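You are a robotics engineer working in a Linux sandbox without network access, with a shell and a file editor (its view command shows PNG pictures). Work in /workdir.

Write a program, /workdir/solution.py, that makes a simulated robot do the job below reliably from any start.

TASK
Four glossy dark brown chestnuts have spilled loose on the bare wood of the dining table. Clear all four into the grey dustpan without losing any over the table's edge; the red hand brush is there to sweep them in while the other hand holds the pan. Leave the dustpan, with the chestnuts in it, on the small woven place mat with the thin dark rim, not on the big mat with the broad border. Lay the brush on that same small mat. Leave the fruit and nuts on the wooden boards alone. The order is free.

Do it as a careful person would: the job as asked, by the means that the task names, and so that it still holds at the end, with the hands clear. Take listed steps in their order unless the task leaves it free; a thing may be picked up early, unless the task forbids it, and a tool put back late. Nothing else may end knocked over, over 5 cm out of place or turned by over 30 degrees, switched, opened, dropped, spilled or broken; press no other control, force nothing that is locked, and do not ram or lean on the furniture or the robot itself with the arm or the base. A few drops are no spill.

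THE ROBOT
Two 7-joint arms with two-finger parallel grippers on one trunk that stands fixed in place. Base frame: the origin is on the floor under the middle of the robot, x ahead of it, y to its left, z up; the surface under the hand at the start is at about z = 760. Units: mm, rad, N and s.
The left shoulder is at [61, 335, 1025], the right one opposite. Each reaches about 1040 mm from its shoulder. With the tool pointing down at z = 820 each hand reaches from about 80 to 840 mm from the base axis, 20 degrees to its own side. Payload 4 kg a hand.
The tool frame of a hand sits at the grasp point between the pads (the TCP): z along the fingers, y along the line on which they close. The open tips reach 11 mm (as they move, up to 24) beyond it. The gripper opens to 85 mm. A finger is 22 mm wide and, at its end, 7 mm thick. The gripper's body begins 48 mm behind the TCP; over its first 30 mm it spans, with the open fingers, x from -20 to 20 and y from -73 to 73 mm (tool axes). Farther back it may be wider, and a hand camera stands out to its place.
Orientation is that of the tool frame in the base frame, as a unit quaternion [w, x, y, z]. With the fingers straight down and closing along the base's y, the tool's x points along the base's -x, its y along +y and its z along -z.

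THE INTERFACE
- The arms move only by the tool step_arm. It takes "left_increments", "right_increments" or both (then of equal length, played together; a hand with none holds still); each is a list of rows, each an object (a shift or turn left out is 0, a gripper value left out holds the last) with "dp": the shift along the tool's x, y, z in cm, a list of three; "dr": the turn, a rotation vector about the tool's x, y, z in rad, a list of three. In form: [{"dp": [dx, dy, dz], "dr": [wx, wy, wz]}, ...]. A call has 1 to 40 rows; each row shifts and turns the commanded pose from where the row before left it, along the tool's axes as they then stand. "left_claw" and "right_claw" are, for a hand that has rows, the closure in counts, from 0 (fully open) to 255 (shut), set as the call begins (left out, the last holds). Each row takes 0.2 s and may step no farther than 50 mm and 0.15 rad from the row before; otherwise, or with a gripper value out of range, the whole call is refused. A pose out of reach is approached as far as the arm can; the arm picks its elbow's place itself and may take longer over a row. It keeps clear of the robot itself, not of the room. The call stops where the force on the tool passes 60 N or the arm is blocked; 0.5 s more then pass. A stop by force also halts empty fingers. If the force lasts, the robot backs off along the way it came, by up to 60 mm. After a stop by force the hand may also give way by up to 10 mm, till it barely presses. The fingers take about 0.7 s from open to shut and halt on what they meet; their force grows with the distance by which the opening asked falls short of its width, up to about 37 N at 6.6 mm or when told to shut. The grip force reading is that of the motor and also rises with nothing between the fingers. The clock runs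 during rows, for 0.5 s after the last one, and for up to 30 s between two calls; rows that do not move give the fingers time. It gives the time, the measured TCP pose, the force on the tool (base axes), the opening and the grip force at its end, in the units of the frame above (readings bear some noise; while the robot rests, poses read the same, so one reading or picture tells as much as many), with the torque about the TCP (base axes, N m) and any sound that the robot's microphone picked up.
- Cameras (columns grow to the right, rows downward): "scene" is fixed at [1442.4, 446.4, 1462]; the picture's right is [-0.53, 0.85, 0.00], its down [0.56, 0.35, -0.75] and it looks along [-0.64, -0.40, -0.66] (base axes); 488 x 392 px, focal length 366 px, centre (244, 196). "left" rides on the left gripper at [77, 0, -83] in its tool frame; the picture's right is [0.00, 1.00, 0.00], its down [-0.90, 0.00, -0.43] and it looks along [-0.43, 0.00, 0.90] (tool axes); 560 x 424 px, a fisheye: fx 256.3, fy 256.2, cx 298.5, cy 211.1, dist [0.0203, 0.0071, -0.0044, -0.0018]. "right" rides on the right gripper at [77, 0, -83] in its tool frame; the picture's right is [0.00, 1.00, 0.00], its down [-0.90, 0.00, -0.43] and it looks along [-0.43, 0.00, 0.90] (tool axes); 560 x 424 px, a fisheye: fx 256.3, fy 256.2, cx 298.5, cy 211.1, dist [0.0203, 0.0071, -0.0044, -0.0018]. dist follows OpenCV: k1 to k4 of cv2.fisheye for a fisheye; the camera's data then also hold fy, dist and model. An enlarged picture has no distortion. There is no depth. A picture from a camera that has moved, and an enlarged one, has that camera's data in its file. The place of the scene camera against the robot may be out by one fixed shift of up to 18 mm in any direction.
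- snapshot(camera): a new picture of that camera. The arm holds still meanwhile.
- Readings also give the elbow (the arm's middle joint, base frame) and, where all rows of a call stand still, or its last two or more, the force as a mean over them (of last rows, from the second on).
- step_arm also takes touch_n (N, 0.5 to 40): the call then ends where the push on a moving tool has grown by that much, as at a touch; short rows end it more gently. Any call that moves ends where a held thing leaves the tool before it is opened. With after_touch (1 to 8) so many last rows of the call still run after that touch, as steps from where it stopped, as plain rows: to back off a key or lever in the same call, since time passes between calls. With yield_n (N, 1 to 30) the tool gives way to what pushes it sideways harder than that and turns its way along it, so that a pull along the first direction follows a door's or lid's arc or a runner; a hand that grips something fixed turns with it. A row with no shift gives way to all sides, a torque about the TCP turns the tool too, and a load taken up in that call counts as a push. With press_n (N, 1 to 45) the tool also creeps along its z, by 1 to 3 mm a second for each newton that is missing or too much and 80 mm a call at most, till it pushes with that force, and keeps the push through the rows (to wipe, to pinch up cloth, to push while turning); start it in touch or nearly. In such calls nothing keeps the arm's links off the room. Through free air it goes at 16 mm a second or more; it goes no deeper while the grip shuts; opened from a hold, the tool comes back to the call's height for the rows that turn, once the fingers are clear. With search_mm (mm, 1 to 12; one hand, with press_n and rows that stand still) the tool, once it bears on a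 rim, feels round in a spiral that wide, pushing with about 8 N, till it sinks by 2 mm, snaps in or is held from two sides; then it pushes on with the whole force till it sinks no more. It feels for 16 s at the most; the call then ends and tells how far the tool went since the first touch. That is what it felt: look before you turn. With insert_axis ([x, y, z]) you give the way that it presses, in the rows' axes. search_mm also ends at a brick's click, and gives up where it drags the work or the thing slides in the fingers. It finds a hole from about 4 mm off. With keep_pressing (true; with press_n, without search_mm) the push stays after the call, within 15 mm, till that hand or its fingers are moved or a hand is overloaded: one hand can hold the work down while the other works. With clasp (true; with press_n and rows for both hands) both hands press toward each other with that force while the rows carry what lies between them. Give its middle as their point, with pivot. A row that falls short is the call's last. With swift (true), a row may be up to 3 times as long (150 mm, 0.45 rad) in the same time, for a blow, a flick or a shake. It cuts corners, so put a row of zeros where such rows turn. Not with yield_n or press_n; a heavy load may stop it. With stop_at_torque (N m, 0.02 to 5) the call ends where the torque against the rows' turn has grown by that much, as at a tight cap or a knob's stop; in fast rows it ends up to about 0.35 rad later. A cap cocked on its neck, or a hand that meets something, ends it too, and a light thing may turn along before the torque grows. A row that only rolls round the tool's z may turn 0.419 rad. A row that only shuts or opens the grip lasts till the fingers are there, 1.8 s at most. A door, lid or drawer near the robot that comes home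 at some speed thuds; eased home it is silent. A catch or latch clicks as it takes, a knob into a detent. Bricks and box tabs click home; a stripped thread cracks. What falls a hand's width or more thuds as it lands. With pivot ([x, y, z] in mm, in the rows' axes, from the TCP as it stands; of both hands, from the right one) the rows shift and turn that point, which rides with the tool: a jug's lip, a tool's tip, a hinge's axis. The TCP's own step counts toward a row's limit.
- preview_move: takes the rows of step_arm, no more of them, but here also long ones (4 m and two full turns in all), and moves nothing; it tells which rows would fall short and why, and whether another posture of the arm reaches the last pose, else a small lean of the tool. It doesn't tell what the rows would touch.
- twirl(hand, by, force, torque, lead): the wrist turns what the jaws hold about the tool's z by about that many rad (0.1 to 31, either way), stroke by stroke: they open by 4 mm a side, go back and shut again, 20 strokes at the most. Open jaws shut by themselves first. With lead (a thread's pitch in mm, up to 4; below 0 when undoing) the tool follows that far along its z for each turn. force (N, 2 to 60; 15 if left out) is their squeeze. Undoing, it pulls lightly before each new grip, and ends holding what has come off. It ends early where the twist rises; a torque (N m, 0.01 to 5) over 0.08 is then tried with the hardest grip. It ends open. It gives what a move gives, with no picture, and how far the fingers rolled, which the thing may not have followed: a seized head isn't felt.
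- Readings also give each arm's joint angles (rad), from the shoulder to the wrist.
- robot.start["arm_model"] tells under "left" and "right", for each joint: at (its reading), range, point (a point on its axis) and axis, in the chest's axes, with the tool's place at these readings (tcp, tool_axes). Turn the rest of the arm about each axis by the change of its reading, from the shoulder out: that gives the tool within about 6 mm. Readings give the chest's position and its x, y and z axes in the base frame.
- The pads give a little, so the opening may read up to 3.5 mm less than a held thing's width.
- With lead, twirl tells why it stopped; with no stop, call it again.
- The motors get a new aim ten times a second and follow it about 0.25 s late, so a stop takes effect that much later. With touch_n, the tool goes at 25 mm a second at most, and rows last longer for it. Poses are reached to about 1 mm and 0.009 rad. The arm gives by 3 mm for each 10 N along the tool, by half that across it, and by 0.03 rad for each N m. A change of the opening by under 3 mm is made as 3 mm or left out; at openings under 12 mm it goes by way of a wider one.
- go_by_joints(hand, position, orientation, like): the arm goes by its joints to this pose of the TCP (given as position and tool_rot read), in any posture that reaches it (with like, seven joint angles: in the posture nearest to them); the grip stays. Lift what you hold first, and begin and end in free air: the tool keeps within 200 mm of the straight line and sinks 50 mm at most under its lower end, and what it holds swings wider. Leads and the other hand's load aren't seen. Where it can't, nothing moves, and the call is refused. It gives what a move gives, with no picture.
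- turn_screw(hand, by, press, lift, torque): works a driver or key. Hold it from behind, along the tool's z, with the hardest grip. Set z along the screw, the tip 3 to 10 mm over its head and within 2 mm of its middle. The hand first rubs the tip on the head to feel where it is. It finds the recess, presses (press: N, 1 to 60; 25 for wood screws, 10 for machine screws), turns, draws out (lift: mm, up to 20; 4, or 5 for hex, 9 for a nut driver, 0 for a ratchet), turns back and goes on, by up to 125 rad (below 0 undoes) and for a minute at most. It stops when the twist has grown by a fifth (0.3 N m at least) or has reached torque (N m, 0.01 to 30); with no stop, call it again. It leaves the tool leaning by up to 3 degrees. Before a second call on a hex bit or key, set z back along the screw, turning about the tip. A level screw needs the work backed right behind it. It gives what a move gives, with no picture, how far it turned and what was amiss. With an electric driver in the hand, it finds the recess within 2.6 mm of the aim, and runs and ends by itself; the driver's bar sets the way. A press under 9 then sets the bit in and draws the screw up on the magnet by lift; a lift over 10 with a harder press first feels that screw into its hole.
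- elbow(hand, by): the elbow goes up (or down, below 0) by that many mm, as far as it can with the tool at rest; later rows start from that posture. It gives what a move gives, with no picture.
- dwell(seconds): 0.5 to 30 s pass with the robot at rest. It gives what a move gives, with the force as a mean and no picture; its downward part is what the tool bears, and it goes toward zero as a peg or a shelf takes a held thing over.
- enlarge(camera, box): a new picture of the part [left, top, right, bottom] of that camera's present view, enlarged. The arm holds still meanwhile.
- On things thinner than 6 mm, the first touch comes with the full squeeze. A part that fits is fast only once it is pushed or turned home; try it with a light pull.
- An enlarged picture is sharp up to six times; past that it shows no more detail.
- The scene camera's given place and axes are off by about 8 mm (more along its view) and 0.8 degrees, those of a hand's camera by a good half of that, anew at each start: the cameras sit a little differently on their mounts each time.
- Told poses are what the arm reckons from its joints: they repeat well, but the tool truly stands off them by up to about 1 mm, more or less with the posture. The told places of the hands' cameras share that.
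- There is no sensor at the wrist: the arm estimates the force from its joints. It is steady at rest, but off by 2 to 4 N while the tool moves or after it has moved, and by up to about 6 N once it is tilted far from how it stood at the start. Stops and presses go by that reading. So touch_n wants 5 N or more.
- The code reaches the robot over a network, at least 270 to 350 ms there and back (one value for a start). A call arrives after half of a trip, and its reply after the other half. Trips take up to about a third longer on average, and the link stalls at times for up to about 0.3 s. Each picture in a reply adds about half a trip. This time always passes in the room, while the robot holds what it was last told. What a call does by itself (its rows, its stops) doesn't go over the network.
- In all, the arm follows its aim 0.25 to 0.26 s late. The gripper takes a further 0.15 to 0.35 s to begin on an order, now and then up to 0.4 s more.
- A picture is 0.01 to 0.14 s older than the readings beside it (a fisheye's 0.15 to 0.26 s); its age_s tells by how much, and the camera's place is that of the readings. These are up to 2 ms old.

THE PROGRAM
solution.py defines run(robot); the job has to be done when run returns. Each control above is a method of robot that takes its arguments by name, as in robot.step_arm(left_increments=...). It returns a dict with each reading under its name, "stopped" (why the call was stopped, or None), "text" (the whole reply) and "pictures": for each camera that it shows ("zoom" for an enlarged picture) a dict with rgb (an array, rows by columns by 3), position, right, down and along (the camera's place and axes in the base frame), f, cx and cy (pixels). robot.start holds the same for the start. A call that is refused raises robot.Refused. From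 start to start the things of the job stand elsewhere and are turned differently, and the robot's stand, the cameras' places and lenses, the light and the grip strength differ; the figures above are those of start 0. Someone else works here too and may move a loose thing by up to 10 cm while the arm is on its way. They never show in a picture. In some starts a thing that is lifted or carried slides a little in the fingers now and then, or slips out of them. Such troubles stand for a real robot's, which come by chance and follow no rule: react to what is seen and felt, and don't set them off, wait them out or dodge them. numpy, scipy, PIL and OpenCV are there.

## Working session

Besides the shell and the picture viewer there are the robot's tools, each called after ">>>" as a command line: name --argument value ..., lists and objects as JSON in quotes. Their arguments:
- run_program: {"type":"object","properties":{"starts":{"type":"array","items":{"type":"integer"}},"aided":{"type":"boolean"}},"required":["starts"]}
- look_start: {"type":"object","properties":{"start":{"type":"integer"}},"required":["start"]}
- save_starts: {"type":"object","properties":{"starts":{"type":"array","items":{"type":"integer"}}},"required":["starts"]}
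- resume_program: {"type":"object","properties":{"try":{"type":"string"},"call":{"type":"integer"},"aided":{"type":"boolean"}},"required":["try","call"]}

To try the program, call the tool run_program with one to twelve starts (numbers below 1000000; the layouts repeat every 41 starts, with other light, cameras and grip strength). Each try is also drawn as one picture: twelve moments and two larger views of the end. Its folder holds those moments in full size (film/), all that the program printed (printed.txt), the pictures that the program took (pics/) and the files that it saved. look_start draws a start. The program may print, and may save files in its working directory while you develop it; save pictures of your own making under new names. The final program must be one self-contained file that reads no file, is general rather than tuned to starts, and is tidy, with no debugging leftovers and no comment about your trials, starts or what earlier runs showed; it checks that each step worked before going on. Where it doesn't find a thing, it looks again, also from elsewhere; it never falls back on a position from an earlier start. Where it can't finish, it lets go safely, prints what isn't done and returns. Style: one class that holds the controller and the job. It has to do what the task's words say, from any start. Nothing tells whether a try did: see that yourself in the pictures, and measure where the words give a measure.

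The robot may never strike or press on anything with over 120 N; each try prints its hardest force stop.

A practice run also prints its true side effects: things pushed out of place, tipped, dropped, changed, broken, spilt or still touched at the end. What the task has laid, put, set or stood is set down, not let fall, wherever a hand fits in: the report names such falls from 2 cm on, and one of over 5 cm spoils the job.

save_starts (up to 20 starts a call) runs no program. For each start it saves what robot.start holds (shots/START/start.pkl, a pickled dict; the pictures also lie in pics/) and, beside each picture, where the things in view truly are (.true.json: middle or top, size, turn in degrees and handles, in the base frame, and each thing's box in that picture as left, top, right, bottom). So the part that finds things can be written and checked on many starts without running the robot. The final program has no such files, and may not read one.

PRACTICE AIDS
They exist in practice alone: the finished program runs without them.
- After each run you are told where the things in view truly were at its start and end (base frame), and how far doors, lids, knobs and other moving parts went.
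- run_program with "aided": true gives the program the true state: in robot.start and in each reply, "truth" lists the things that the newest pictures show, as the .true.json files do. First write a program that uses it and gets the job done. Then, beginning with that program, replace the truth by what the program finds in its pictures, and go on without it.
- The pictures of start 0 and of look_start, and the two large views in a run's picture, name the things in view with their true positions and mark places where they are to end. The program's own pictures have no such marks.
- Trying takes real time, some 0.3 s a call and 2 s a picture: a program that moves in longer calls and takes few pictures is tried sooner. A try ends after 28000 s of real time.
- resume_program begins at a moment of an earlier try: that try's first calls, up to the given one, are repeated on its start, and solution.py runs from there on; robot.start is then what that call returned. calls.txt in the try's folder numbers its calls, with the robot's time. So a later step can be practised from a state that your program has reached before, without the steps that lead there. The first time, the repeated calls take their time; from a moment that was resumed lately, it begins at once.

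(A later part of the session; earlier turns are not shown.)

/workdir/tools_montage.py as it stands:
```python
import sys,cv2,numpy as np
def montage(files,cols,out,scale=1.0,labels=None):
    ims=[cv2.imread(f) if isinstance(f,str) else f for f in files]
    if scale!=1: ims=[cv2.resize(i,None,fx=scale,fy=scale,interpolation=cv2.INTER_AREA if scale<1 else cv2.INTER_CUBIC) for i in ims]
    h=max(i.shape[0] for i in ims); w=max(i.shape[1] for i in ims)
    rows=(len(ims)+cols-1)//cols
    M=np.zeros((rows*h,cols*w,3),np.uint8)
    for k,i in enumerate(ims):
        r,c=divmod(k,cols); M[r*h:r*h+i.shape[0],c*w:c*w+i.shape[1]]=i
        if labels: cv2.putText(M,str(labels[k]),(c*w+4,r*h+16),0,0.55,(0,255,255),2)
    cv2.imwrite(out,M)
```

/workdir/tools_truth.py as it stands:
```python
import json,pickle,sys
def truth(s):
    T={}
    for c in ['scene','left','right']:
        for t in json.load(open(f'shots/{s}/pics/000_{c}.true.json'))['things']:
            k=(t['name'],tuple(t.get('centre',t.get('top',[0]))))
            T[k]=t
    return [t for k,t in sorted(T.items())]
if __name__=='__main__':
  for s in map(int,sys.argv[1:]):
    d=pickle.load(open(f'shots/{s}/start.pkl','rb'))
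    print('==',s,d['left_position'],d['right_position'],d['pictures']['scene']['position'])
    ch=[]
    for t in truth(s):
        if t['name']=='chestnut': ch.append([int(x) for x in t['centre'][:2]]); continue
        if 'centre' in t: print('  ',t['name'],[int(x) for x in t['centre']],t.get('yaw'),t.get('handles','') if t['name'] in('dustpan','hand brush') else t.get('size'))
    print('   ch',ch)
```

```bash
mkdir -p /workdir/src; cd /workdir; cat > src/a_head.py <<'E'
"""Sweep four chestnuts into the dustpan, then leave pan and brush on the small mat.

Lengths are in mm and angles in rad. A thing's place is (x, y, yaw) in the base frame.
In a thing's own frame x points from the handle to the lip or head, and z is the
height above the table.
"""
import itertools
from types import SimpleNamespace

import cv2
import numpy as np
from scipy import ndimage, sparse
from scipy.sparse.csgraph import dijkstra
from scipy.spatial import cKDTree
from scipy.spatial.transform import Rotation

TABLE = 760.0
HANDS = ("left", "right")
CHESTNUTS = 4
NUT_RADIUS = 17.0
MAT_SIZE = np.array([550.0, 370.0])
PAN_LIP, PAN_BACK, PAN_SIDE = 171.5, -43.0, 122.5

# The top view: a grid on the table's plane, rows along x and columns along y.
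CELL = 2.5
ORIGIN = np.array([0.0, -1300.0])
SHAPE = (560, 1040)
GRID = ORIGIN + CELL * np.moveaxis(np.indices(SHAPE), 0, -1).astype(np.float32)


# ---------------------------------------------------------------- geometry

def turn(vector):
    return Rotation.from_rotvec(vector).as_matrix()


def wrap(angle):
    return (angle + np.pi) % (2 * np.pi) - np.pi


def heading(yaw):
    return np.stack([np.cos(yaw), np.sin(yaw)], -1)


def length(vectors):
    return np.linalg.norm(vectors, axis=-1)


def to_base(places, points):
    """Points (m, 2 or more) of a thing's frame, for places (..., 3), as (..., m, 2 or more)."""
    places, points = np.asarray(places, float), np.asarray(points, float)
    c, s = np.cos(places[..., 2:]), np.sin(places[..., 2:])
    out = np.broadcast_to(points, places.shape[:-1] + points.shape).copy()
    out[..., 0] = places[..., :1] + c * points[:, 0] - s * points[:, 1]
    out[..., 1] = places[..., 1:2] + s * points[:, 0] + c * points[:, 1]
    return out


def to_local(place, points):
    """Base points (..., 2) in the frame of a place; the two broadcast."""
    place = np.asarray(place, float)
    d = np.asarray(points, float)[..., :2] - place[..., :2]
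    c, s = np.cos(place[..., 2]), np.sin(place[..., 2])
    return np.stack([c * d[..., 0] + s * d[..., 1], c * d[..., 1] - s * d[..., 0]], -1)


def box(x0, x1, half, z0, z1, rise=0.0):
    """Corners of a bar along x whose x0 end stands higher by rise."""
    return np.array([(x, y, z + rise * (x == x0)) for x in (x0, x1) for y in (-half, half)
                     for z in (z0, z1)], float)


def mirrored(points):
    points = np.array(points, float)
    other = points.copy()
    other[:, 1] *= -1
    return np.concatenate([points, other])


def on_side(points, side):
    """The standing brush's points after it has toppled; side is where its bristles point."""
    return np.stack([points[:, 0], side * (39 - points[:, 2]), 18 + side * points[:, 1]], -1)


def cell_of(points, cell=CELL):
    return (np.asarray(points)[..., :2] - ORIGIN) / cell


def sample(grid, points, cell=CELL):
    """The grid's values at base points; beyond it, those of its border."""
    index = np.rint(cell_of(points, cell)).astype(int)
    return grid[..., np.clip(index[..., 0], 0, grid.shape[-2] - 1),
                np.clip(index[..., 1], 0, grid.shape[-1] - 1)]


def fill(grid, points, value, cell=CELL, corner=0):
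    """Paint the convex hull of base points into a grid."""
    corners = np.rint((cell_of(points, cell) - corner)[:, ::-1] * 16).astype(np.int32)
    cv2.fillConvexPoly(grid, cv2.convexHull(corners), value, shift=4)


def ramp(value, low, high):
    return np.clip((value - low) / (high - low), 0, 1)


def disc(radius):
    return cv2.getStructuringElement(cv2.MORPH_ELLIPSE, (2 * radius + 1, 2 * radius + 1))


# What the cameras see of the things: convex parts, back to front, each with its colour.
PAN_RIM = mirrored([(PAN_LIP, PAN_SIDE, 2), (0, PAN_SIDE, 52), (PAN_BACK, PAN_SIDE, 55)])
PAN_FOOT = mirrored([(PAN_LIP, PAN_SIDE, 0), (PAN_BACK, PAN_SIDE, 0)])
BRUSH_PARTS = [("bristle", box(-14, 136, 16, 0, 48)),
               ("red", mirrored([(x, y, z) for x, y in ((-24, 18), (100, 18), (142, 14))
                                 for z in (48, 64)])),
               ("red", box(-141, 0, 10.5, 48, 68, rise=9))]
LOOKS = {
    "pan": [("dull", np.concatenate([PAN_RIM, PAN_FOOT])), ("grey", PAN_RIM),
            ("grey", box(-170, -38, 11, 34, 50, rise=14))],
    "brush": BRUSH_PARTS,
    "brush, bristles left": [(c, on_side(p, 1)) for c, p in BRUSH_PARTS],
    "brush, bristles right": [(c, on_side(p, -1)) for c, p in BRUSH_PARTS],
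}
E
cat > src/b_vision.py <<'E'


# ---------------------------------------------------------------- vision

def lens_curve(picture, angle):
    k, square = picture["dist"], angle * angle
    return angle * (1 + square * (k[0] + square * (k[1] + square * (k[2] + square * k[3]))))


def project(picture, points):
    offset = (points - picture["position"]).astype(np.float32)
    x, y, z = (offset @ np.float32(picture[axis]) for axis in ("right", "down", "along"))
    if "dist" in picture:
        radius = np.hypot(x, y) + 1e-6
        scale = lens_curve(picture, np.minimum(np.arctan2(radius, z), 1.5)) / radius
    else:
        scale = 1 / np.maximum(z, 1e-3)
    return (np.float32(picture["cx"] + picture["f"] * scale * x),
            np.float32(picture["cy"] + picture.get("fy", picture["f"]) * scale * y))


def pixel_rays(picture, step):
    """Unit rays through every step-th pixel, and their angles off the camera's axis."""
    rows, columns = picture["rgb"].shape[:2]
    v, u = np.mgrid[0:rows:step, 0:columns:step] + (step - 1) / 2
    x, y = (u - picture["cx"]) / picture["f"], (v - picture["cy"]) / picture["f"]
    radius = np.hypot(x, y) + 1e-9
    if "dist" in picture:
        angles = np.linspace(0, 1.5, 150)
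        angle = np.interp(radius, lens_curve(picture, angles), angles)
    else:
        angle = np.arctan(radius)
    side = np.sin(angle) / radius
    axes = np.array([picture[axis] for axis in ("right", "down", "along")])
    return np.stack([x * side, y * side, np.cos(angle)], -1) @ axes, angle


def behind_fingers(rays, eye, gap):
    """Which rays of a hand camera, all in the tool's frame, meet its own gripper."""
    half, tip = gap / 2, 24 - 13 * (gap / 85) ** 2
    hidden = np.zeros(rays.shape[:2], bool)
    for x in (16, 0, -14):
        reach = (x - eye[0]) / np.minimum(rays[..., 0], -1e-3)
        y, back = np.abs(eye[1] + reach * rays[..., 1]), tip - eye[2] - reach * rays[..., 2]
        window = (y < half - 4 - 0.55 * np.maximum(back - 32, 0)) & (back < tip + 42)
        hidden |= (back > -5) & (y < half + 16 + 0.75 * back) & ~window
    return hidden


def behind_balls(rays, eye, balls):
    hidden = np.zeros(rays.shape[:2], bool)
    for *centre, radius in balls:
        offset = np.array(centre) - eye
        hidden |= rays @ offset > np.sqrt(max(offset @ offset - radius ** 2, 0))
    return hidden


def make_view(picture, arm_balls, tool=None):
    """A picture laid onto the table's plane, as maps of how well each colour fits.

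    The maps are 0 where the robot or the picture's border hides the table.
    """
    eye = np.asarray(picture["position"], float)
    rgb = cv2.GaussianBlur(np.float32(picture["rgb"]), (0, 0), 0.7)
    rays, angle = pixel_rays(picture, 2)
    hidden = behind_balls(rays, eye, arm_balls) | (angle > 1.02) | (rays[..., 2] > -0.3)
    if tool is not None:
        position, rotation, gap = tool
        hidden |= behind_fingers(rays @ rotation, (eye - position) @ rotation, gap)
    clear = cv2.resize(np.float32(~hidden), rgb.shape[1::-1])
    u, v = project(picture, np.dstack([GRID, np.full(SHAPE, TABLE, np.float32)]))
    seen = cv2.remap(clear, u, v, cv2.INTER_LINEAR) > 0.99
    top = cv2.remap(rgb, u, v, cv2.INTER_LINEAR)

    red, green, blue = np.moveaxis(np.log(top + 5), -1, 0)
    warm, yellow = red - green, green - blue
    wooden = seen & (yellow > 0.5) & (warm > 0.15) & (warm < 0.6 * yellow + 0.05)
    light = green - (np.median(green[wooden]) if wooden.sum() > 500 else np.log(105))
    rust = warm - 0.42 * yellow
    scarlet = ramp(rust, 0.45, 0.7) * ramp(yellow, 0.45, 0.3)
    neutral = ramp(warm, 0.075, 0.015) * ramp(yellow, 0.28, 0.16) * ramp(top[..., 1], 215, 190)
    grey = neutral * ramp(light, -1.35, -1.05)
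    steep = (eye[2] - TABLE) / np.hypot(length(GRID - np.float32(eye[:2])), eye[2] - TABLE)
    weight = np.float32(seen * steep ** 2)
    score = {"red": 2 * scarlet - 1, "grey": 2 * grey - 1, "dull": grey,
             "bristle": 0.3 * (2 * ramp(warm, 0.2, 0.12) * ramp(yellow, 0.15, 0.3) - 1) + scarlet}
    return SimpleNamespace(eye=eye, seen=seen, weight=weight, top=np.uint8(top),
                           yellow=yellow, light=light, rust=rust, scarlet=scarlet, grey=grey,
                           score={name: value * weight for name, value in score.items()})


def cast(view, points):
    """Where points (x, y, height above the table) appear on the table's plane."""
    height = view.eye[2] - TABLE
    scale = height / np.maximum(height - points[..., 2:3], 15)
    return view.eye[:2] + (points[..., :2] - view.eye[:2]) * scale


def raised(view, layer, height, cell=CELL):
    """One of a view's maps as it falls on the plane that far above the table."""
    scale = (view.eye[2] - TABLE) / (view.eye[2] - TABLE - height)
    row, column = cell_of(view.eye) * (1 - scale)
    step = scale * cell / CELL
    size = (int(SHAPE[1] * CELL / cell), int(SHAPE[0] * CELL / cell))
    return cv2.warpAffine(layer, np.array([[step, 0, column], [0, step, row]]), size,
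                          flags=cv2.INTER_LINEAR | cv2.WARP_INVERSE_MAP)


def agreement(views, parts, place):
    """How well the views show these parts at a place, and the most that they could."""
    total = most = 0.0
    placed = [to_base(place, points) for _, points in parts]
    for view in views:
        outlines = [cast(view, points) for points in placed]
        cells = cell_of(np.concatenate(outlines))
        low = np.clip(np.floor(cells.min(0)).astype(int), 0, SHAPE)
        high = np.clip(np.ceil(cells.max(0)).astype(int) + 1, 0, SHAPE)
        if (high <= low).any():
            continue
        window = np.s_[low[0]:high[0], low[1]:high[1]]
        labels = np.zeros(high - low, np.uint8)
        for number, outline in enumerate(outlines, 1):
            fill(labels, outline, number, corner=low)
        for number, (colour, _) in enumerate(parts, 1):
            inside = labels == number
            total += view.score[colour][window][inside].sum()
            if colour in ("red", "grey"):
                most += view.weight[window][inside].sum()
    return total, most


def climb(value, start, steps, last):
    """Pattern search for the highest value, down to that share of the first steps."""
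    best, top = np.array(start, float), value(start)
    moves = np.concatenate([steps, -np.asarray(steps)])
    share = 1.0
    while share >= last:
        improved = False
        for move in moves:
            trial = best + move * share
            result = value(trial)
            if result > top:
                best, top, improved = trial, result, True
        share *= 1.0 if improved else 0.5
    return best, top


def refine(views, look, place, step=12.0):
    """Fit a thing's outline to the views, beginning at a place."""
    parts = LOOKS[look]
    along, across = heading(place[2]), heading(place[2] + np.pi / 2)
    steps = [(*along, 0), (*across, 0), (0, 0, 1 / 130),
             (*across * 0.6, 1 / 130), (*across * -0.6, 1 / 130)]
    best, total = climb(lambda p: agreement(views, parts, p)[0], place,
                        step * np.array(steps), 0.7 / step)
    most = agreement(views, parts, best)[1]
    return SimpleNamespace(look=look, place=best, total=total, seen=most * CELL ** 2,
                           quality=total / max(most, 1e-6))


def best_matches(layer, cell, stencil, yaws, count):
    """The places where a stencil (a function of local x and y) fits a map best."""
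    half = int(360 / cell)
    offsets = cell * (np.moveaxis(np.indices((2 * half + 1,) * 2), 0, -1) - half)
    found = []
    for yaw in yaws:
        kernel = np.float32(stencil(*np.moveaxis(to_local((0, 0, yaw), offsets), -1, 0)))
        response = cv2.filter2D(layer, -1, kernel, borderType=cv2.BORDER_CONSTANT)
        index = np.unravel_index(response.argmax(), response.shape)
        found.append((response[index], np.array([*(ORIGIN + cell * np.array(index)), yaw])))
    chosen = []
    for _, place in sorted(found, key=lambda item: -item[0]):
        if all(length(place[:2] - other[:2]) > 100 or abs(wrap(place[2] - other[2])) > 0.7
               for other in chosen):
            chosen.append(place)
    return chosen[:count]


def find_thing(views, name):
    """Search the whole table for the pan or the brush; None if it doesn't show."""
    def pan(x, y):
        body = (np.abs(x - 64) < 107) & (np.abs(y) < 122)
        near = (np.abs(x - 64) < 150) & (np.abs(y) < 165)
        return np.where(body | ((np.abs(x + 105) < 65) & (np.abs(y) < 12)), 1.0, -0.7 * near)

    def brush(x, y):
        return np.where((np.abs(x) < 142) & (np.abs(y) < 16), 1.0,
                        -0.5 * ((np.abs(x) < 170) & (np.abs(y) < 45)))

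    fits = []
    for look in (look for look in LOOKS if look.startswith(name)):
        colour, height, stencil = (("grey", 20, pan) if name == "pan" else
                                   ("scarlet", 62 if look == "brush" else 25, brush))
        layer = sum(raised(view, cv2.blur(getattr(view, colour) * view.weight, (3, 3)), height, 7.5)
                    for view in views)
        for place in best_matches(layer, 7.5, stencil, np.arange(36) * np.pi / 18, 4):
            fits.append(refine(views, look, place, 24.0))
    best = max(fits, key=lambda fit: fit.total)
    return best if best.quality > 0.4 and best.seen > 1500 else None


def find_mat(views):
    """The place of the small mat, by its size and its thin dark rim; None if it doesn't show."""
    weight = sum(view.weight for view in views) + 0.05
    woven = rim = 0
    for view in views:
        yellow, rust = cv2.blur(view.yellow, (5, 5)), cv2.blur(view.rust, (5, 5))
        streaks = cv2.blur(np.abs(view.light - cv2.blur(view.light, (5, 5))), (9, 9))
        woven += view.weight * (ramp(yellow, 0.6, 0.45) * ramp(yellow, 0.1, 0.2)
                                * ramp(rust, 0.2, 0.12) * ramp(streaks, 0.015, 0.035))
        smooth = cv2.GaussianBlur(view.light, (0, 0), 1.0)
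        groove = cv2.morphologyEx(smooth, cv2.MORPH_BLACKHAT, disc(4))
        rim += view.weight * ramp(groove, 0.1, 0.5) * ramp(view.yellow, 0.5, 0.3)
    woven, rim = np.float32(woven / weight), np.float32(rim / weight)

    def stencil(x, y):
        beyond = np.maximum(np.abs(x) - MAT_SIZE[0] / 2, np.abs(y) - MAT_SIZE[1] / 2)
        return np.where(beyond < 0, 1.0, -1.5 * (beyond < 35))

    half = MAT_SIZE / 2 - 4
    run = np.linspace(-1, 1, 60)
    sides = np.array([half * p for s in (-1, 1) for p in
                      (np.stack([run, run * 0 + s], -1), np.stack([run * 0 + s, run], -1))])

    def on_rim(layer, place):
        cells = cell_of(to_base(place, sides.reshape(-1, 2))).T
        return ndimage.map_coordinates(layer, cells, order=1).reshape(4, -1).mean(1)

    fits = []
    blurs = [cv2.GaussianBlur(rim, (0, 0), sigma) for sigma in (6, 2.5, 1)]
    coarse = raised(views[0], cv2.blur(woven, (4, 4)), 0, 10.0)
    for place in best_matches(coarse, 10.0, stencil, np.arange(36) * np.pi / 36, 4):
        for layer in blurs:
            place, _ = climb(lambda p: on_rim(layer, p).sum(), place, np.diag([8, 8, 0.03]), 0.05)
        inside = sample(woven, to_base(place, sides.reshape(-1, 2) * 0.7)).mean()
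        fits.append((np.sort(on_rim(blurs[-1], place))[1:].mean() * min(inside, 0.5), place))
    value, place = max(fits, key=lambda fit: fit[0])
    return place if value > 0.06 else None
E
cat > test_scene.py <<'E'
import sys,time,pickle
exec(open('src/a_head.py').read()+open('src/b_vision.py').read())
from tools_truth import truth
from tools_montage import montage
np.set_printoptions(precision=1,suppress=True,linewidth=200)
def q2m(q): return Rotation.from_quat([q[1],q[2],q[3],q[0]]).as_matrix()
ims=[]
for s in map(int,sys.argv[1:]):
    d=pickle.load(open(f'shots/{s}/start.pkl','rb')); T=truth(s)
    f=lambda n:[np.array([*t['centre'][:2],np.radians(t['yaw'])]) for t in T if t['name']==n and 'centre' in t]
    t0=time.time()
    V=[make_view(d['pictures']['scene'],[])]
    t1=time.time()
    o=f'{s:2d} '
    for n,k in (('pan','dustpan'),('brush','hand brush')):
        r=find_thing(V,n)
        if r is None: o+=f'| {n} NONE '; continue
        e=r.place-f(k)[0]; o+=f'| {r.look} {e[0]:5.0f} {e[1]:5.0f} {np.degrees(wrap(e[2])):5.1f} q{r.quality:.2f} '
    m=find_mat(V)
    if m is None: o+='| mat NONE'
    else:
        e=m-f('bamboo place mat')[0]; o+=f'| mat {e[0]:5.0f} {e[1]:5.0f} {np.degrees(wrap(2*(e[2]+np.pi/2))/2):5.1f}'
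    print(o,f't {t1-t0:.2f} {time.time()-t1:.2f}')
E
python3 test_scene.py $(seq 0 41) 58 60
```

```text
 0 | pan    10    12   0.6 q1.01 | brush NONE | mat    -4     4   0.2 t 0.08 0.71
 1 | pan     5    26  -0.3 q0.83 | brush NONE | mat    -1    22  -0.8 t 0.04 0.73
 2 | pan    23   -13   2.6 q0.99 | brush NONE | mat    18    -5   0.4 t 0.03 0.75
 3 | pan     7    18  -0.3 q0.97 | brush, bristles right   -20     1   2.0 q0.44 | mat     2     1   0.0 t 0.02 0.69
 4 | pan    11    30   0.3 q0.96 | brush NONE | mat    -6    13   0.3 t 0.02 0.70
 5 | pan     1     7  -0.3 q0.93 | brush, bristles left    -5    24   0.5 q0.65 | mat    -2    16   0.0 t 0.02 0.75
 6 | pan   252    49 -77.6 q0.77 | brush NONE | mat    22    -6   0.6 t 0.02 0.75
 7 | pan    -4     1  -2.0 q0.88 | brush NONE | mat    -4    -8   0.3 t 0.02 0.75
 8 | pan   -19    -1  -2.0 q0.77 | brush, bristles left   -17    15   0.2 q0.50 | mat   -20    13  -0.6 t 0.03 0.78
 9 | pan    15   -10   0.3 q0.97 | brush NONE | mat NONE t 0.02 0.71
10 | pan   -11    -4  -1.3 q0.86 | brush, bristles left   -28    -5   0.0 q0.57 | mat   -19    -4   0.0 t 0.03 0.70
11 | pan   -25   -24   0.0 q1.09 | brush NONE | mat   -24   -21   0.0 t 0.02 0.79
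12 | pan    12   -27  -0.3 q1.02 | brush, bristles right   -44   -33   2.3 q0.45 | mat    -2   -32   0.9 t 0.02 0.72
13 | pan     5   -21   0.6 q0.91 | brush NONE | mat     2   -18   0.3 t 0.02 0.75
14 | pan    -1    -0   0.0 q0.91 | brush, bristles right    -0    28   1.6 q0.56 | mat   -10     5   0.7 t 0.02 0.73
15 | pan     0    -5   2.0 q0.82 | brush     2   -12   0.6 q0.46 | mat     0   -11   0.5 t 0.02 0.81
16 | pan     4    -1   0.0 q0.96 | brush, bristles left   -40    -1  -3.3 q0.52 | mat     4     8  -0.5 t 0.03 0.72
17 | pan    -2    11  -0.4 q0.95 | brush NONE | mat    -2    14  -0.6 t 0.02 0.68
18 | pan    -4   -34  -1.0 q1.04 | brush NONE | mat    -1   -22  -1.0 t 0.02 0.73
19 | pan    14   -30   1.7 q0.96 | brush NONE | mat     2   -21   0.6 t 0.02 0.71
20 | pan    -1    -3   1.6 q0.79 | brush, bristles left   -25    13  -3.7 q0.72 | mat    -1    -2   0.0 t 0.02 0.70
21 | pan    25   -25   1.0 q1.11 | brush NONE | mat    16   -16   0.0 t 0.03 0.71
22 | pan    24    17   2.3 q0.69 | brush    27    19 -180.0 q0.55 | mat    20     6  -0.2 t 0.02 0.71
23 | pan   -17     3   2.9 q0.60 | brush NONE | mat   -17     6  -0.5 t 0.02 0.69
24 | pan   -14    -2   0.6 q1.02 | brush, bristles right   -38    19   1.0 q0.42 | mat   -15     4  -0.0 t 0.03 0.70
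25 | pan   230    44 -144.0 q0.95 | brush NONE | mat     4   -18   0.0 t 0.02 0.67
26 | pan    14   -18   1.3 q0.80 | brush NONE | mat     8    -9   0.1 t 0.02 0.65
27 | pan    27   -17  -1.3 q0.89 | brush NONE | mat NONE t 0.03 0.67
28 | pan     8     1  -1.0 q0.88 | brush, bristles right    -5    -2   0.0 q0.42 | mat    -2    -2   0.2 t 0.02 0.68
29 | pan    19     2   0.0 q0.91 | brush NONE | mat    11    -2  -0.3 t 0.02 0.68
30 | pan     4    22   0.0 q0.89 | brush, bristles right   -34    15   1.0 q0.62 | mat   -11    26   0.0 t 0.02 0.66
31 | pan    -3    -8  -2.0 q0.83 | brush, bristles left    -3     0  -0.7 q0.60 | mat    -0    -6  -0.6 t 0.02 0.67
32 | pan     9   -39   0.9 q0.90 | brush, bristles left    -6   -20   0.3 q0.64 | mat NONE t 0.02 0.67
33 | pan    16     4   1.0 q0.94 | brush     1    -1   0.3 q0.45 | mat     6     0   0.3 t 0.02 0.69
34 | pan     1    -3  -1.0 q0.92 | brush, bristles right   -12     8  -2.7 q0.65 | mat     6     0  -1.0 t 0.02 0.72
35 | pan    11   -20  -1.4 q0.88 | brush NONE | mat     6   -10  -0.3 t 0.02 0.64
36 | pan    17     5  -0.1 q0.95 | brush NONE | mat    -1    -8   0.0 t 0.02 0.66
37 | pan     3   -20  -1.3 q0.83 | brush, bristles left     3     8   2.2 q0.45 | mat     6   -14  -0.1 t 0.02 0.66
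38 | pan    -5    -8  -0.7 q1.03 | brush, bristles right   -28   -16   0.4 q0.44 | mat   -11   -11   0.0 t 0.02 0.68
39 | pan     4   -12  -0.1 q1.04 | brush, bristles right    -9   -18  -0.4 q0.53 | mat     1    -8  -0.5 t 0.02 0.67
40 | pan     1     4  -1.9 q0.86 | brush, bristles right   -47     0   2.4 q0.59 | mat   -11     8   0.0 t 0.02 0.71
41 | pan    33   -76 -65.9 q0.95 | brush NONE | mat    14   -10   0.3 t 0.02 0.64
58 | pan    12   -11  -0.8 q1.06 | brush NONE | mat     8   -17   0.1 t 0.02 0.67
60 | pan    24    15   0.7 q0.94 | brush NONE | mat    23    24  -0.5 t 0.02 0.66
```

```bash
cd /workdir; ls; ls runs; cat src/a_head.py; cat src/b_vision.py; cat test_scene.py
```

```text
camlib.py
devlib.py
exp1.py
exp2.py
exp3.py
exp4.py
fitm.py
kin.py
mont.py
pics
runs
shots
solution.py
src
start0
stats.py
t.py
test_scene.py
tmp
tools_layout.py
tools_montage.py
tools_truth.py
004_start2
005_start2
006_start0
007_start0
008_start21
009_start21
"""Sweep four chestnuts into the dustpan, then leave pan and brush on the small mat.

Lengths are in mm and angles in rad. A thing's place is (x, y, yaw) in the base frame.
In a thing's own frame x points from the handle to the lip or head, and z is the
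height above the table.
"""
import itertools
from types import SimpleNamespace

import cv2
import numpy as np
from scipy import ndimage, sparse
from scipy.sparse.csgraph import dijkstra
from scipy.spatial import cKDTree
from scipy.spatial.transform import Rotation

TABLE = 760.0
HANDS = ("left", "right")
CHESTNUTS = 4
NUT_RADIUS = 17.0
MAT_SIZE = np.array([550.0, 370.0])
PAN_LIP, PAN_BACK, PAN_SIDE = 171.5, -43.0, 122.5

# The top view: a grid on the table's plane, rows along x and columns along y.
CELL = 2.5
ORIGIN = np.array([0.0, -1300.0])
SHAPE = (560, 1040)
GRID = ORIGIN + CELL * np.moveaxis(np.indices(SHAPE), 0, -1).astype(np.float32)


# ---------------------------------------------------------------- geometry

def turn(vector):
    return Rotation.from_rotvec(vector).as_matrix()


def wrap(angle):
    return (angle + np.pi) % (2 * np.pi) - np.pi


def heading(yaw):
    return np.stack([np.cos(yaw), np.sin(yaw)], -1)


def length(vectors):
    return np.linalg.norm(vectors, axis=-1)


def to_base(places, points):
    """Points (m, 2 or more) of a thing's frame, for places (..., 3), as (..., m, 2 or more)."""
    places, points = np.asarray(places, float), np.asarray(points, float)
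    c, s = np.cos(places[..., 2:]), np.sin(places[..., 2:])
    out = np.broadcast_to(points, places.shape[:-1] + points.shape).copy()
    out[..., 0] = places[..., :1] + c * points[:, 0] - s * points[:, 1]
    out[..., 1] = places[..., 1:2] + s * points[:, 0] + c * points[:, 1]
    return out


def to_local(place, points):
    """Base points (..., 2) in the frame of a place; the two broadcast."""
    place = np.asarray(place, float)
    d = np.asarray(points, float)[..., :2] - place[..., :2]
    c, s = np.cos(place[..., 2]), np.sin(place[..., 2])
    return np.stack([c * d[..., 0] + s * d[..., 1], c * d[..., 1] - s * d[..., 0]], -1)


def box(x0, x1, half, z0, z1, rise=0.0):
    """Corners of a bar along x whose x0 end stands higher by rise."""
    return np.array([(x, y, z + rise * (x == x0)) for x in (x0, x1) for y in (-half, half)
                     for z in (z0, z1)], float)


def mirrored(points):
    points = np.array(points, float)
    other = points.copy()
    other[:, 1] *= -1
    return np.concatenate([points, other])


def on_side(points, side):
    """The standing brush's points after it has toppled; side is where its bristles point."""
    return np.stack([points[:, 0], side * (39 - points[:, 2]), 18 + side * points[:, 1]], -1)


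def cell_of(points, cell=CELL):
    return (np.asarray(points)[..., :2] - ORIGIN) / cell


def sample(grid, points, cell=CELL):
    """The grid's values at base points; beyond it, those of its border."""
    index = np.rint(cell_of(points, cell)).astype(int)
    return grid[..., np.clip(index[..., 0], 0, grid.shape[-2] - 1),
                np.clip(index[..., 1], 0, grid.shape[-1] - 1)]


def fill(grid, points, value, cell=CELL, corner=0):
    """Paint the convex hull of base points into a grid."""
    corners = np.rint((cell_of(points, cell) - corner)[:, ::-1] * 16).astype(np.int32)
    cv2.fillConvexPoly(grid, cv2.convexHull(corners), value, shift=4)


def ramp(value, low, high):
    return np.clip((value - low) / (high - low), 0, 1)


def disc(radius):
    return cv2.getStructuringElement(cv2.MORPH_ELLIPSE, (2 * radius + 1, 2 * radius + 1))


# What the cameras see of the things: convex parts, back to front, each with its colour.
PAN_RIM = mirrored([(PAN_LIP, PAN_SIDE, 2), (0, PAN_SIDE, 52), (PAN_BACK, PAN_SIDE, 55)])
PAN_FOOT = mirrored([(PAN_LIP, PAN_SIDE, 0), (PAN_BACK, PAN_SIDE, 0)])
BRUSH_PARTS = [("bristle", box(-14, 136, 16, 0, 48)),
               ("red", mirrored([(x, y, z) for x, y in ((-24, 18), (100, 18), (142, 14))
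                                 for z in (48, 64)])),
               ("red", box(-141, 0, 10.5, 48, 68, rise=9))]
LOOKS = {
    "pan": [("dull", np.concatenate([PAN_RIM, PAN_FOOT])), ("grey", PAN_RIM),
            ("grey", box(-170, -38, 11, 34, 50, rise=14))],
    "brush": BRUSH_PARTS,
    "brush, bristles left": [(c, on_side(p, 1)) for c, p in BRUSH_PARTS],
    "brush, bristles right": [(c, on_side(p, -1)) for c, p in BRUSH_PARTS],
}


# ---------------------------------------------------------------- vision

def lens_curve(picture, angle):
    k, square = picture["dist"], angle * angle
    return angle * (1 + square * (k[0] + square * (k[1] + square * (k[2] + square * k[3]))))


def project(picture, points):
    offset = (points - picture["position"]).astype(np.float32)
    x, y, z = (offset @ np.float32(picture[axis]) for axis in ("right", "down", "along"))
    if "dist" in picture:
        radius = np.hypot(x, y) + 1e-6
        scale = lens_curve(picture, np.minimum(np.arctan2(radius, z), 1.5)) / radius
    else:
        scale = 1 / np.maximum(z, 1e-3)
    return (np.float32(picture["cx"] + picture["f"] * scale * x),
            np.float32(picture["cy"] + picture.get("fy", picture["f"]) * scale * y))


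def pixel_rays(picture, step):
    """Unit rays through every step-th pixel, and their angles off the camera's axis."""
    rows, columns = picture["rgb"].shape[:2]
    v, u = np.mgrid[0:rows:step, 0:columns:step] + (step - 1) / 2
    x, y = (u - picture["cx"]) / picture["f"], (v - picture["cy"]) / picture["f"]
    radius = np.hypot(x, y) + 1e-9
    if "dist" in picture:
        angles = np.linspace(0, 1.5, 150)
        angle = np.interp(radius, lens_curve(picture, angles), angles)
    else:
        angle = np.arctan(radius)
    side = np.sin(angle) / radius
    axes = np.array([picture[axis] for axis in ("right", "down", "along")])
    return np.stack([x * side, y * side, np.cos(angle)], -1) @ axes, angle


def behind_fingers(rays, eye, gap):
    """Which rays of a hand camera, all in the tool's frame, meet its own gripper."""
    half, tip = gap / 2, 24 - 13 * (gap / 85) ** 2
    hidden = np.zeros(rays.shape[:2], bool)
    for x in (16, 0, -14):
        reach = (x - eye[0]) / np.minimum(rays[..., 0], -1e-3)
        y, back = np.abs(eye[1] + reach * rays[..., 1]), tip - eye[2] - reach * rays[..., 2]
        window = (y < half - 4 - 0.55 * np.maximum(back - 32, 0)) & (back < tip + 42)
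        hidden |= (back > -5) & (y < half + 16 + 0.75 * back) & ~window
    return hidden


def behind_balls(rays, eye, balls):
    hidden = np.zeros(rays.shape[:2], bool)
    for *centre, radius in balls:
        offset = np.array(centre) - eye
        hidden |= rays @ offset > np.sqrt(max(offset @ offset - radius ** 2, 0))
    return hidden


def make_view(picture, arm_balls, tool=None):
    """A picture laid onto the table's plane, as maps of how well each colour fits.

    The maps are 0 where the robot or the picture's border hides the table.
    """
    eye = np.asarray(picture["position"], float)
    rgb = cv2.GaussianBlur(np.float32(picture["rgb"]), (0, 0), 0.7)
    rays, angle = pixel_rays(picture, 2)
    hidden = behind_balls(rays, eye, arm_balls) | (angle > 1.02) | (rays[..., 2] > -0.3)
    if tool is not None:
        position, rotation, gap = tool
        hidden |= behind_fingers(rays @ rotation, (eye - position) @ rotation, gap)
    clear = cv2.resize(np.float32(~hidden), rgb.shape[1::-1])
    u, v = project(picture, np.dstack([GRID, np.full(SHAPE, TABLE, np.float32)]))
    seen = cv2.remap(clear, u, v, cv2.INTER_LINEAR) > 0.99
    top = cv2.remap(rgb, u, v, cv2.INTER_LINEAR)

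    red, green, blue = np.moveaxis(np.log(top + 5), -1, 0)
    warm, yellow = red - green, green - blue
    wooden = seen & (yellow > 0.5) & (warm > 0.15) & (warm < 0.6 * yellow + 0.05)
    light = green - (np.median(green[wooden]) if wooden.sum() > 500 else np.log(105))
    rust = warm - 0.42 * yellow
    scarlet = ramp(rust, 0.45, 0.7) * ramp(yellow, 0.45, 0.3)
    neutral = ramp(warm, 0.075, 0.015) * ramp(yellow, 0.28, 0.16) * ramp(top[..., 1], 215, 190)
    grey = neutral * ramp(light, -1.35, -1.05)
    steep = (eye[2] - TABLE) / np.hypot(length(GRID - np.float32(eye[:2])), eye[2] - TABLE)
    weight = np.float32(seen * steep ** 2)
    score = {"red": 2 * scarlet - 1, "grey": 2 * grey - 1, "dull": grey,
             "bristle": 0.3 * (2 * ramp(warm, 0.2, 0.12) * ramp(yellow, 0.15, 0.3) - 1) + scarlet}
    return SimpleNamespace(eye=eye, seen=seen, weight=weight, top=np.uint8(top),
                           yellow=yellow, light=light, rust=rust, scarlet=scarlet, grey=grey,
                           score={name: value * weight for name, value in score.items()})


def cast(view, points):
    """Where points (x, y, height above the table) appear on the table's plane."""
    height = view.eye[2] - TABLE
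    scale = height / np.maximum(height - points[..., 2:3], 15)
    return view.eye[:2] + (points[..., :2] - view.eye[:2]) * scale


def raised(view, layer, height, cell=CELL):
    """One of a view's maps as it falls on the plane that far above the table."""
    scale = (view.eye[2] - TABLE) / (view.eye[2] - TABLE - height)
    row, column = cell_of(view.eye) * (1 - scale)
    step = scale * cell / CELL
    size = (int(SHAPE[1] * CELL / cell), int(SHAPE[0] * CELL / cell))
    return cv2.warpAffine(layer, np.array([[step, 0, column], [0, step, row]]), size,
                          flags=cv2.INTER_LINEAR | cv2.WARP_INVERSE_MAP)


def agreement(views, parts, place):
    """How well the views show these parts at a place, and the most that they could."""
    total = most = 0.0
    placed = [to_base(place, points) for _, points in parts]
    for view in views:
        outlines = [cast(view, points) for points in placed]
        cells = cell_of(np.concatenate(outlines))
        low = np.clip(np.floor(cells.min(0)).astype(int), 0, SHAPE)
        high = np.clip(np.ceil(cells.max(0)).astype(int) + 1, 0, SHAPE)
        if (high <= low).any():
            continue
        window = np.s_[low[0]:high[0], low[1]:high[1]]
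        labels = np.zeros(high - low, np.uint8)
        for number, outline in enumerate(outlines, 1):
            fill(labels, outline, number, corner=low)
        for number, (colour, _) in enumerate(parts, 1):
            inside = labels == number
            total += view.score[colour][window][inside].sum()
            if colour in ("red", "grey"):
                most += view.weight[window][inside].sum()
    return total, most


def climb(value, start, steps, last):
    """Pattern search for the highest value, down to that share of the first steps."""
    best, top = np.array(start, float), value(start)
    moves = np.concatenate([steps, -np.asarray(steps)])
    share = 1.0
    while share >= last:
        improved = False
        for move in moves:
            trial = best + move * share
            result = value(trial)
            if result > top:
                best, top, improved = trial, result, True
        share *= 1.0 if improved else 0.5
    return best, top


def refine(views, look, place, step=12.0):
    """Fit a thing's outline to the views, beginning at a place."""
    parts = LOOKS[look]
    along, across = heading(place[2]), heading(place[2] + np.pi / 2)
    steps = [(*along, 0), (*across, 0), (0, 0, 1 / 130),
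             (*across * 0.6, 1 / 130), (*across * -0.6, 1 / 130)]
    best, total = climb(lambda p: agreement(views, parts, p)[0], place,
                        step * np.array(steps), 0.7 / step)
    most = agreement(views, parts, best)[1]
    return SimpleNamespace(look=look, place=best, total=total, seen=most * CELL ** 2,
                           quality=total / max(most, 1e-6))


def best_matches(layer, cell, stencil, yaws, count):
    """The places where a stencil (a function of local x and y) fits a map best."""
    half = int(360 / cell)
    offsets = cell * (np.moveaxis(np.indices((2 * half + 1,) * 2), 0, -1) - half)
    found = []
    for yaw in yaws:
        kernel = np.float32(stencil(*np.moveaxis(to_local((0, 0, yaw), offsets), -1, 0)))
        response = cv2.filter2D(layer, -1, kernel, borderType=cv2.BORDER_CONSTANT)
        index = np.unravel_index(response.argmax(), response.shape)
        found.append((response[index], np.array([*(ORIGIN + cell * np.array(index)), yaw])))
    chosen = []
    for _, place in sorted(found, key=lambda item: -item[0]):
        if all(length(place[:2] - other[:2]) > 100 or abs(wrap(place[2] - other[2])) > 0.7
               for other in chosen):
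            chosen.append(place)
    return chosen[:count]


def find_thing(views, name):
    """Search the whole table for the pan or the brush; None if it doesn't show."""
    def pan(x, y):
        body = (np.abs(x - 64) < 107) & (np.abs(y) < 122)
        near = (np.abs(x - 64) < 150) & (np.abs(y) < 165)
        return np.where(body | ((np.abs(x + 105) < 65) & (np.abs(y) < 12)), 1.0, -0.7 * near)

    def brush(x, y):
        return np.where((np.abs(x) < 142) & (np.abs(y) < 16), 1.0,
                        -0.5 * ((np.abs(x) < 170) & (np.abs(y) < 45)))

    fits = []
    for look in (look for look in LOOKS if look.startswith(name)):
        colour, height, stencil = (("grey", 20, pan) if name == "pan" else
                                   ("scarlet", 62 if look == "brush" else 25, brush))
        layer = sum(raised(view, cv2.blur(getattr(view, colour) * view.weight, (3, 3)), height, 7.5)
                    for view in views)
        for place in best_matches(layer, 7.5, stencil, np.arange(36) * np.pi / 18, 4):
            fits.append(refine(views, look, place, 24.0))
    best = max(fits, key=lambda fit: fit.total)
    return best if best.quality > 0.4 and best.seen > 1500 else None


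def find_mat(views):
    """The place of the small mat, by its size and its thin dark rim; None if it doesn't show."""
    weight = sum(view.weight for view in views) + 0.05
    woven = rim = 0
    for view in views:
        yellow, rust = cv2.blur(view.yellow, (5, 5)), cv2.blur(view.rust, (5, 5))
        streaks = cv2.blur(np.abs(view.light - cv2.blur(view.light, (5, 5))), (9, 9))
        woven += view.weight * (ramp(yellow, 0.6, 0.45) * ramp(yellow, 0.1, 0.2)
                                * ramp(rust, 0.2, 0.12) * ramp(streaks, 0.015, 0.035))
        smooth = cv2.GaussianBlur(view.light, (0, 0), 1.0)
        groove = cv2.morphologyEx(smooth, cv2.MORPH_BLACKHAT, disc(4))
        rim += view.weight * ramp(groove, 0.1, 0.5) * ramp(view.yellow, 0.5, 0.3)
    woven, rim = np.float32(woven / weight), np.float32(rim / weight)

    def stencil(x, y):
        beyond = np.maximum(np.abs(x) - MAT_SIZE[0] / 2, np.abs(y) - MAT_SIZE[1] / 2)
        return np.where(beyond < 0, 1.0, -1.5 * (beyond < 35))

    half = MAT_SIZE / 2 - 4
    run = np.linspace(-1, 1, 60)
    sides = np.array([half * p for s in (-1, 1) for p in
                      (np.stack([run, run * 0 + s], -1), np.stack([run * 0 + s, run], -1))])

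    def on_rim(layer, place):
        cells = cell_of(to_base(place, sides.reshape(-1, 2))).T
        return ndimage.map_coordinates(layer, cells, order=1).reshape(4, -1).mean(1)

    fits = []
    blurs = [cv2.GaussianBlur(rim, (0, 0), sigma) for sigma in (6, 2.5, 1)]
    coarse = raised(views[0], cv2.blur(woven, (4, 4)), 0, 10.0)
    for place in best_matches(coarse, 10.0, stencil, np.arange(36) * np.pi / 36, 4):
        for layer in blurs:
            place, _ = climb(lambda p: on_rim(layer, p).sum(), place, np.diag([8, 8, 0.03]), 0.05)
        inside = sample(woven, to_base(place, sides.reshape(-1, 2) * 0.7)).mean()
        fits.append((np.sort(on_rim(blurs[-1], place))[1:].mean() * min(inside, 0.5), place))
    value, place = max(fits, key=lambda fit: fit[0])
    return place if value > 0.06 else None
import sys,time,pickle
exec(open('src/a_head.py').read()+open('src/b_vision.py').read())
from tools_truth import truth
from tools_montage import montage
np.set_printoptions(precision=1,suppress=True,linewidth=200)
def q2m(q): return Rotation.from_quat([q[1],q[2],q[3],q[0]]).as_matrix()
ims=[]
for s in map(int,sys.argv[1:]):
    d=pickle.load(open(f'shots/{s}/start.pkl','rb')); T=truth(s)
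    f=lambda n:[np.array([*t['centre'][:2],np.radians(t['yaw'])]) for t in T if t['name']==n and 'centre' in t]
    t0=time.time()
    V=[make_view(d['pictures']['scene'],[])]
    t1=time.time()
    o=f'{s:2d} '
    for n,k in (('pan','dustpan'),('brush','hand brush')):
        r=find_thing(V,n)
        if r is None: o+=f'| {n} NONE '; continue
        e=r.place-f(k)[0]; o+=f'| {r.look} {e[0]:5.0f} {e[1]:5.0f} {np.degrees(wrap(e[2])):5.1f} q{r.quality:.2f} '
    m=find_mat(V)
    if m is None: o+='| mat NONE'
    else:
        e=m-f('bamboo place mat')[0]; o+=f'| mat {e[0]:5.0f} {e[1]:5.0f} {np.degrees(wrap(2*(e[2]+np.pi/2))/2):5.1f}'
    print(o,f't {t1-t0:.2f} {time.time()-t1:.2f}')
```

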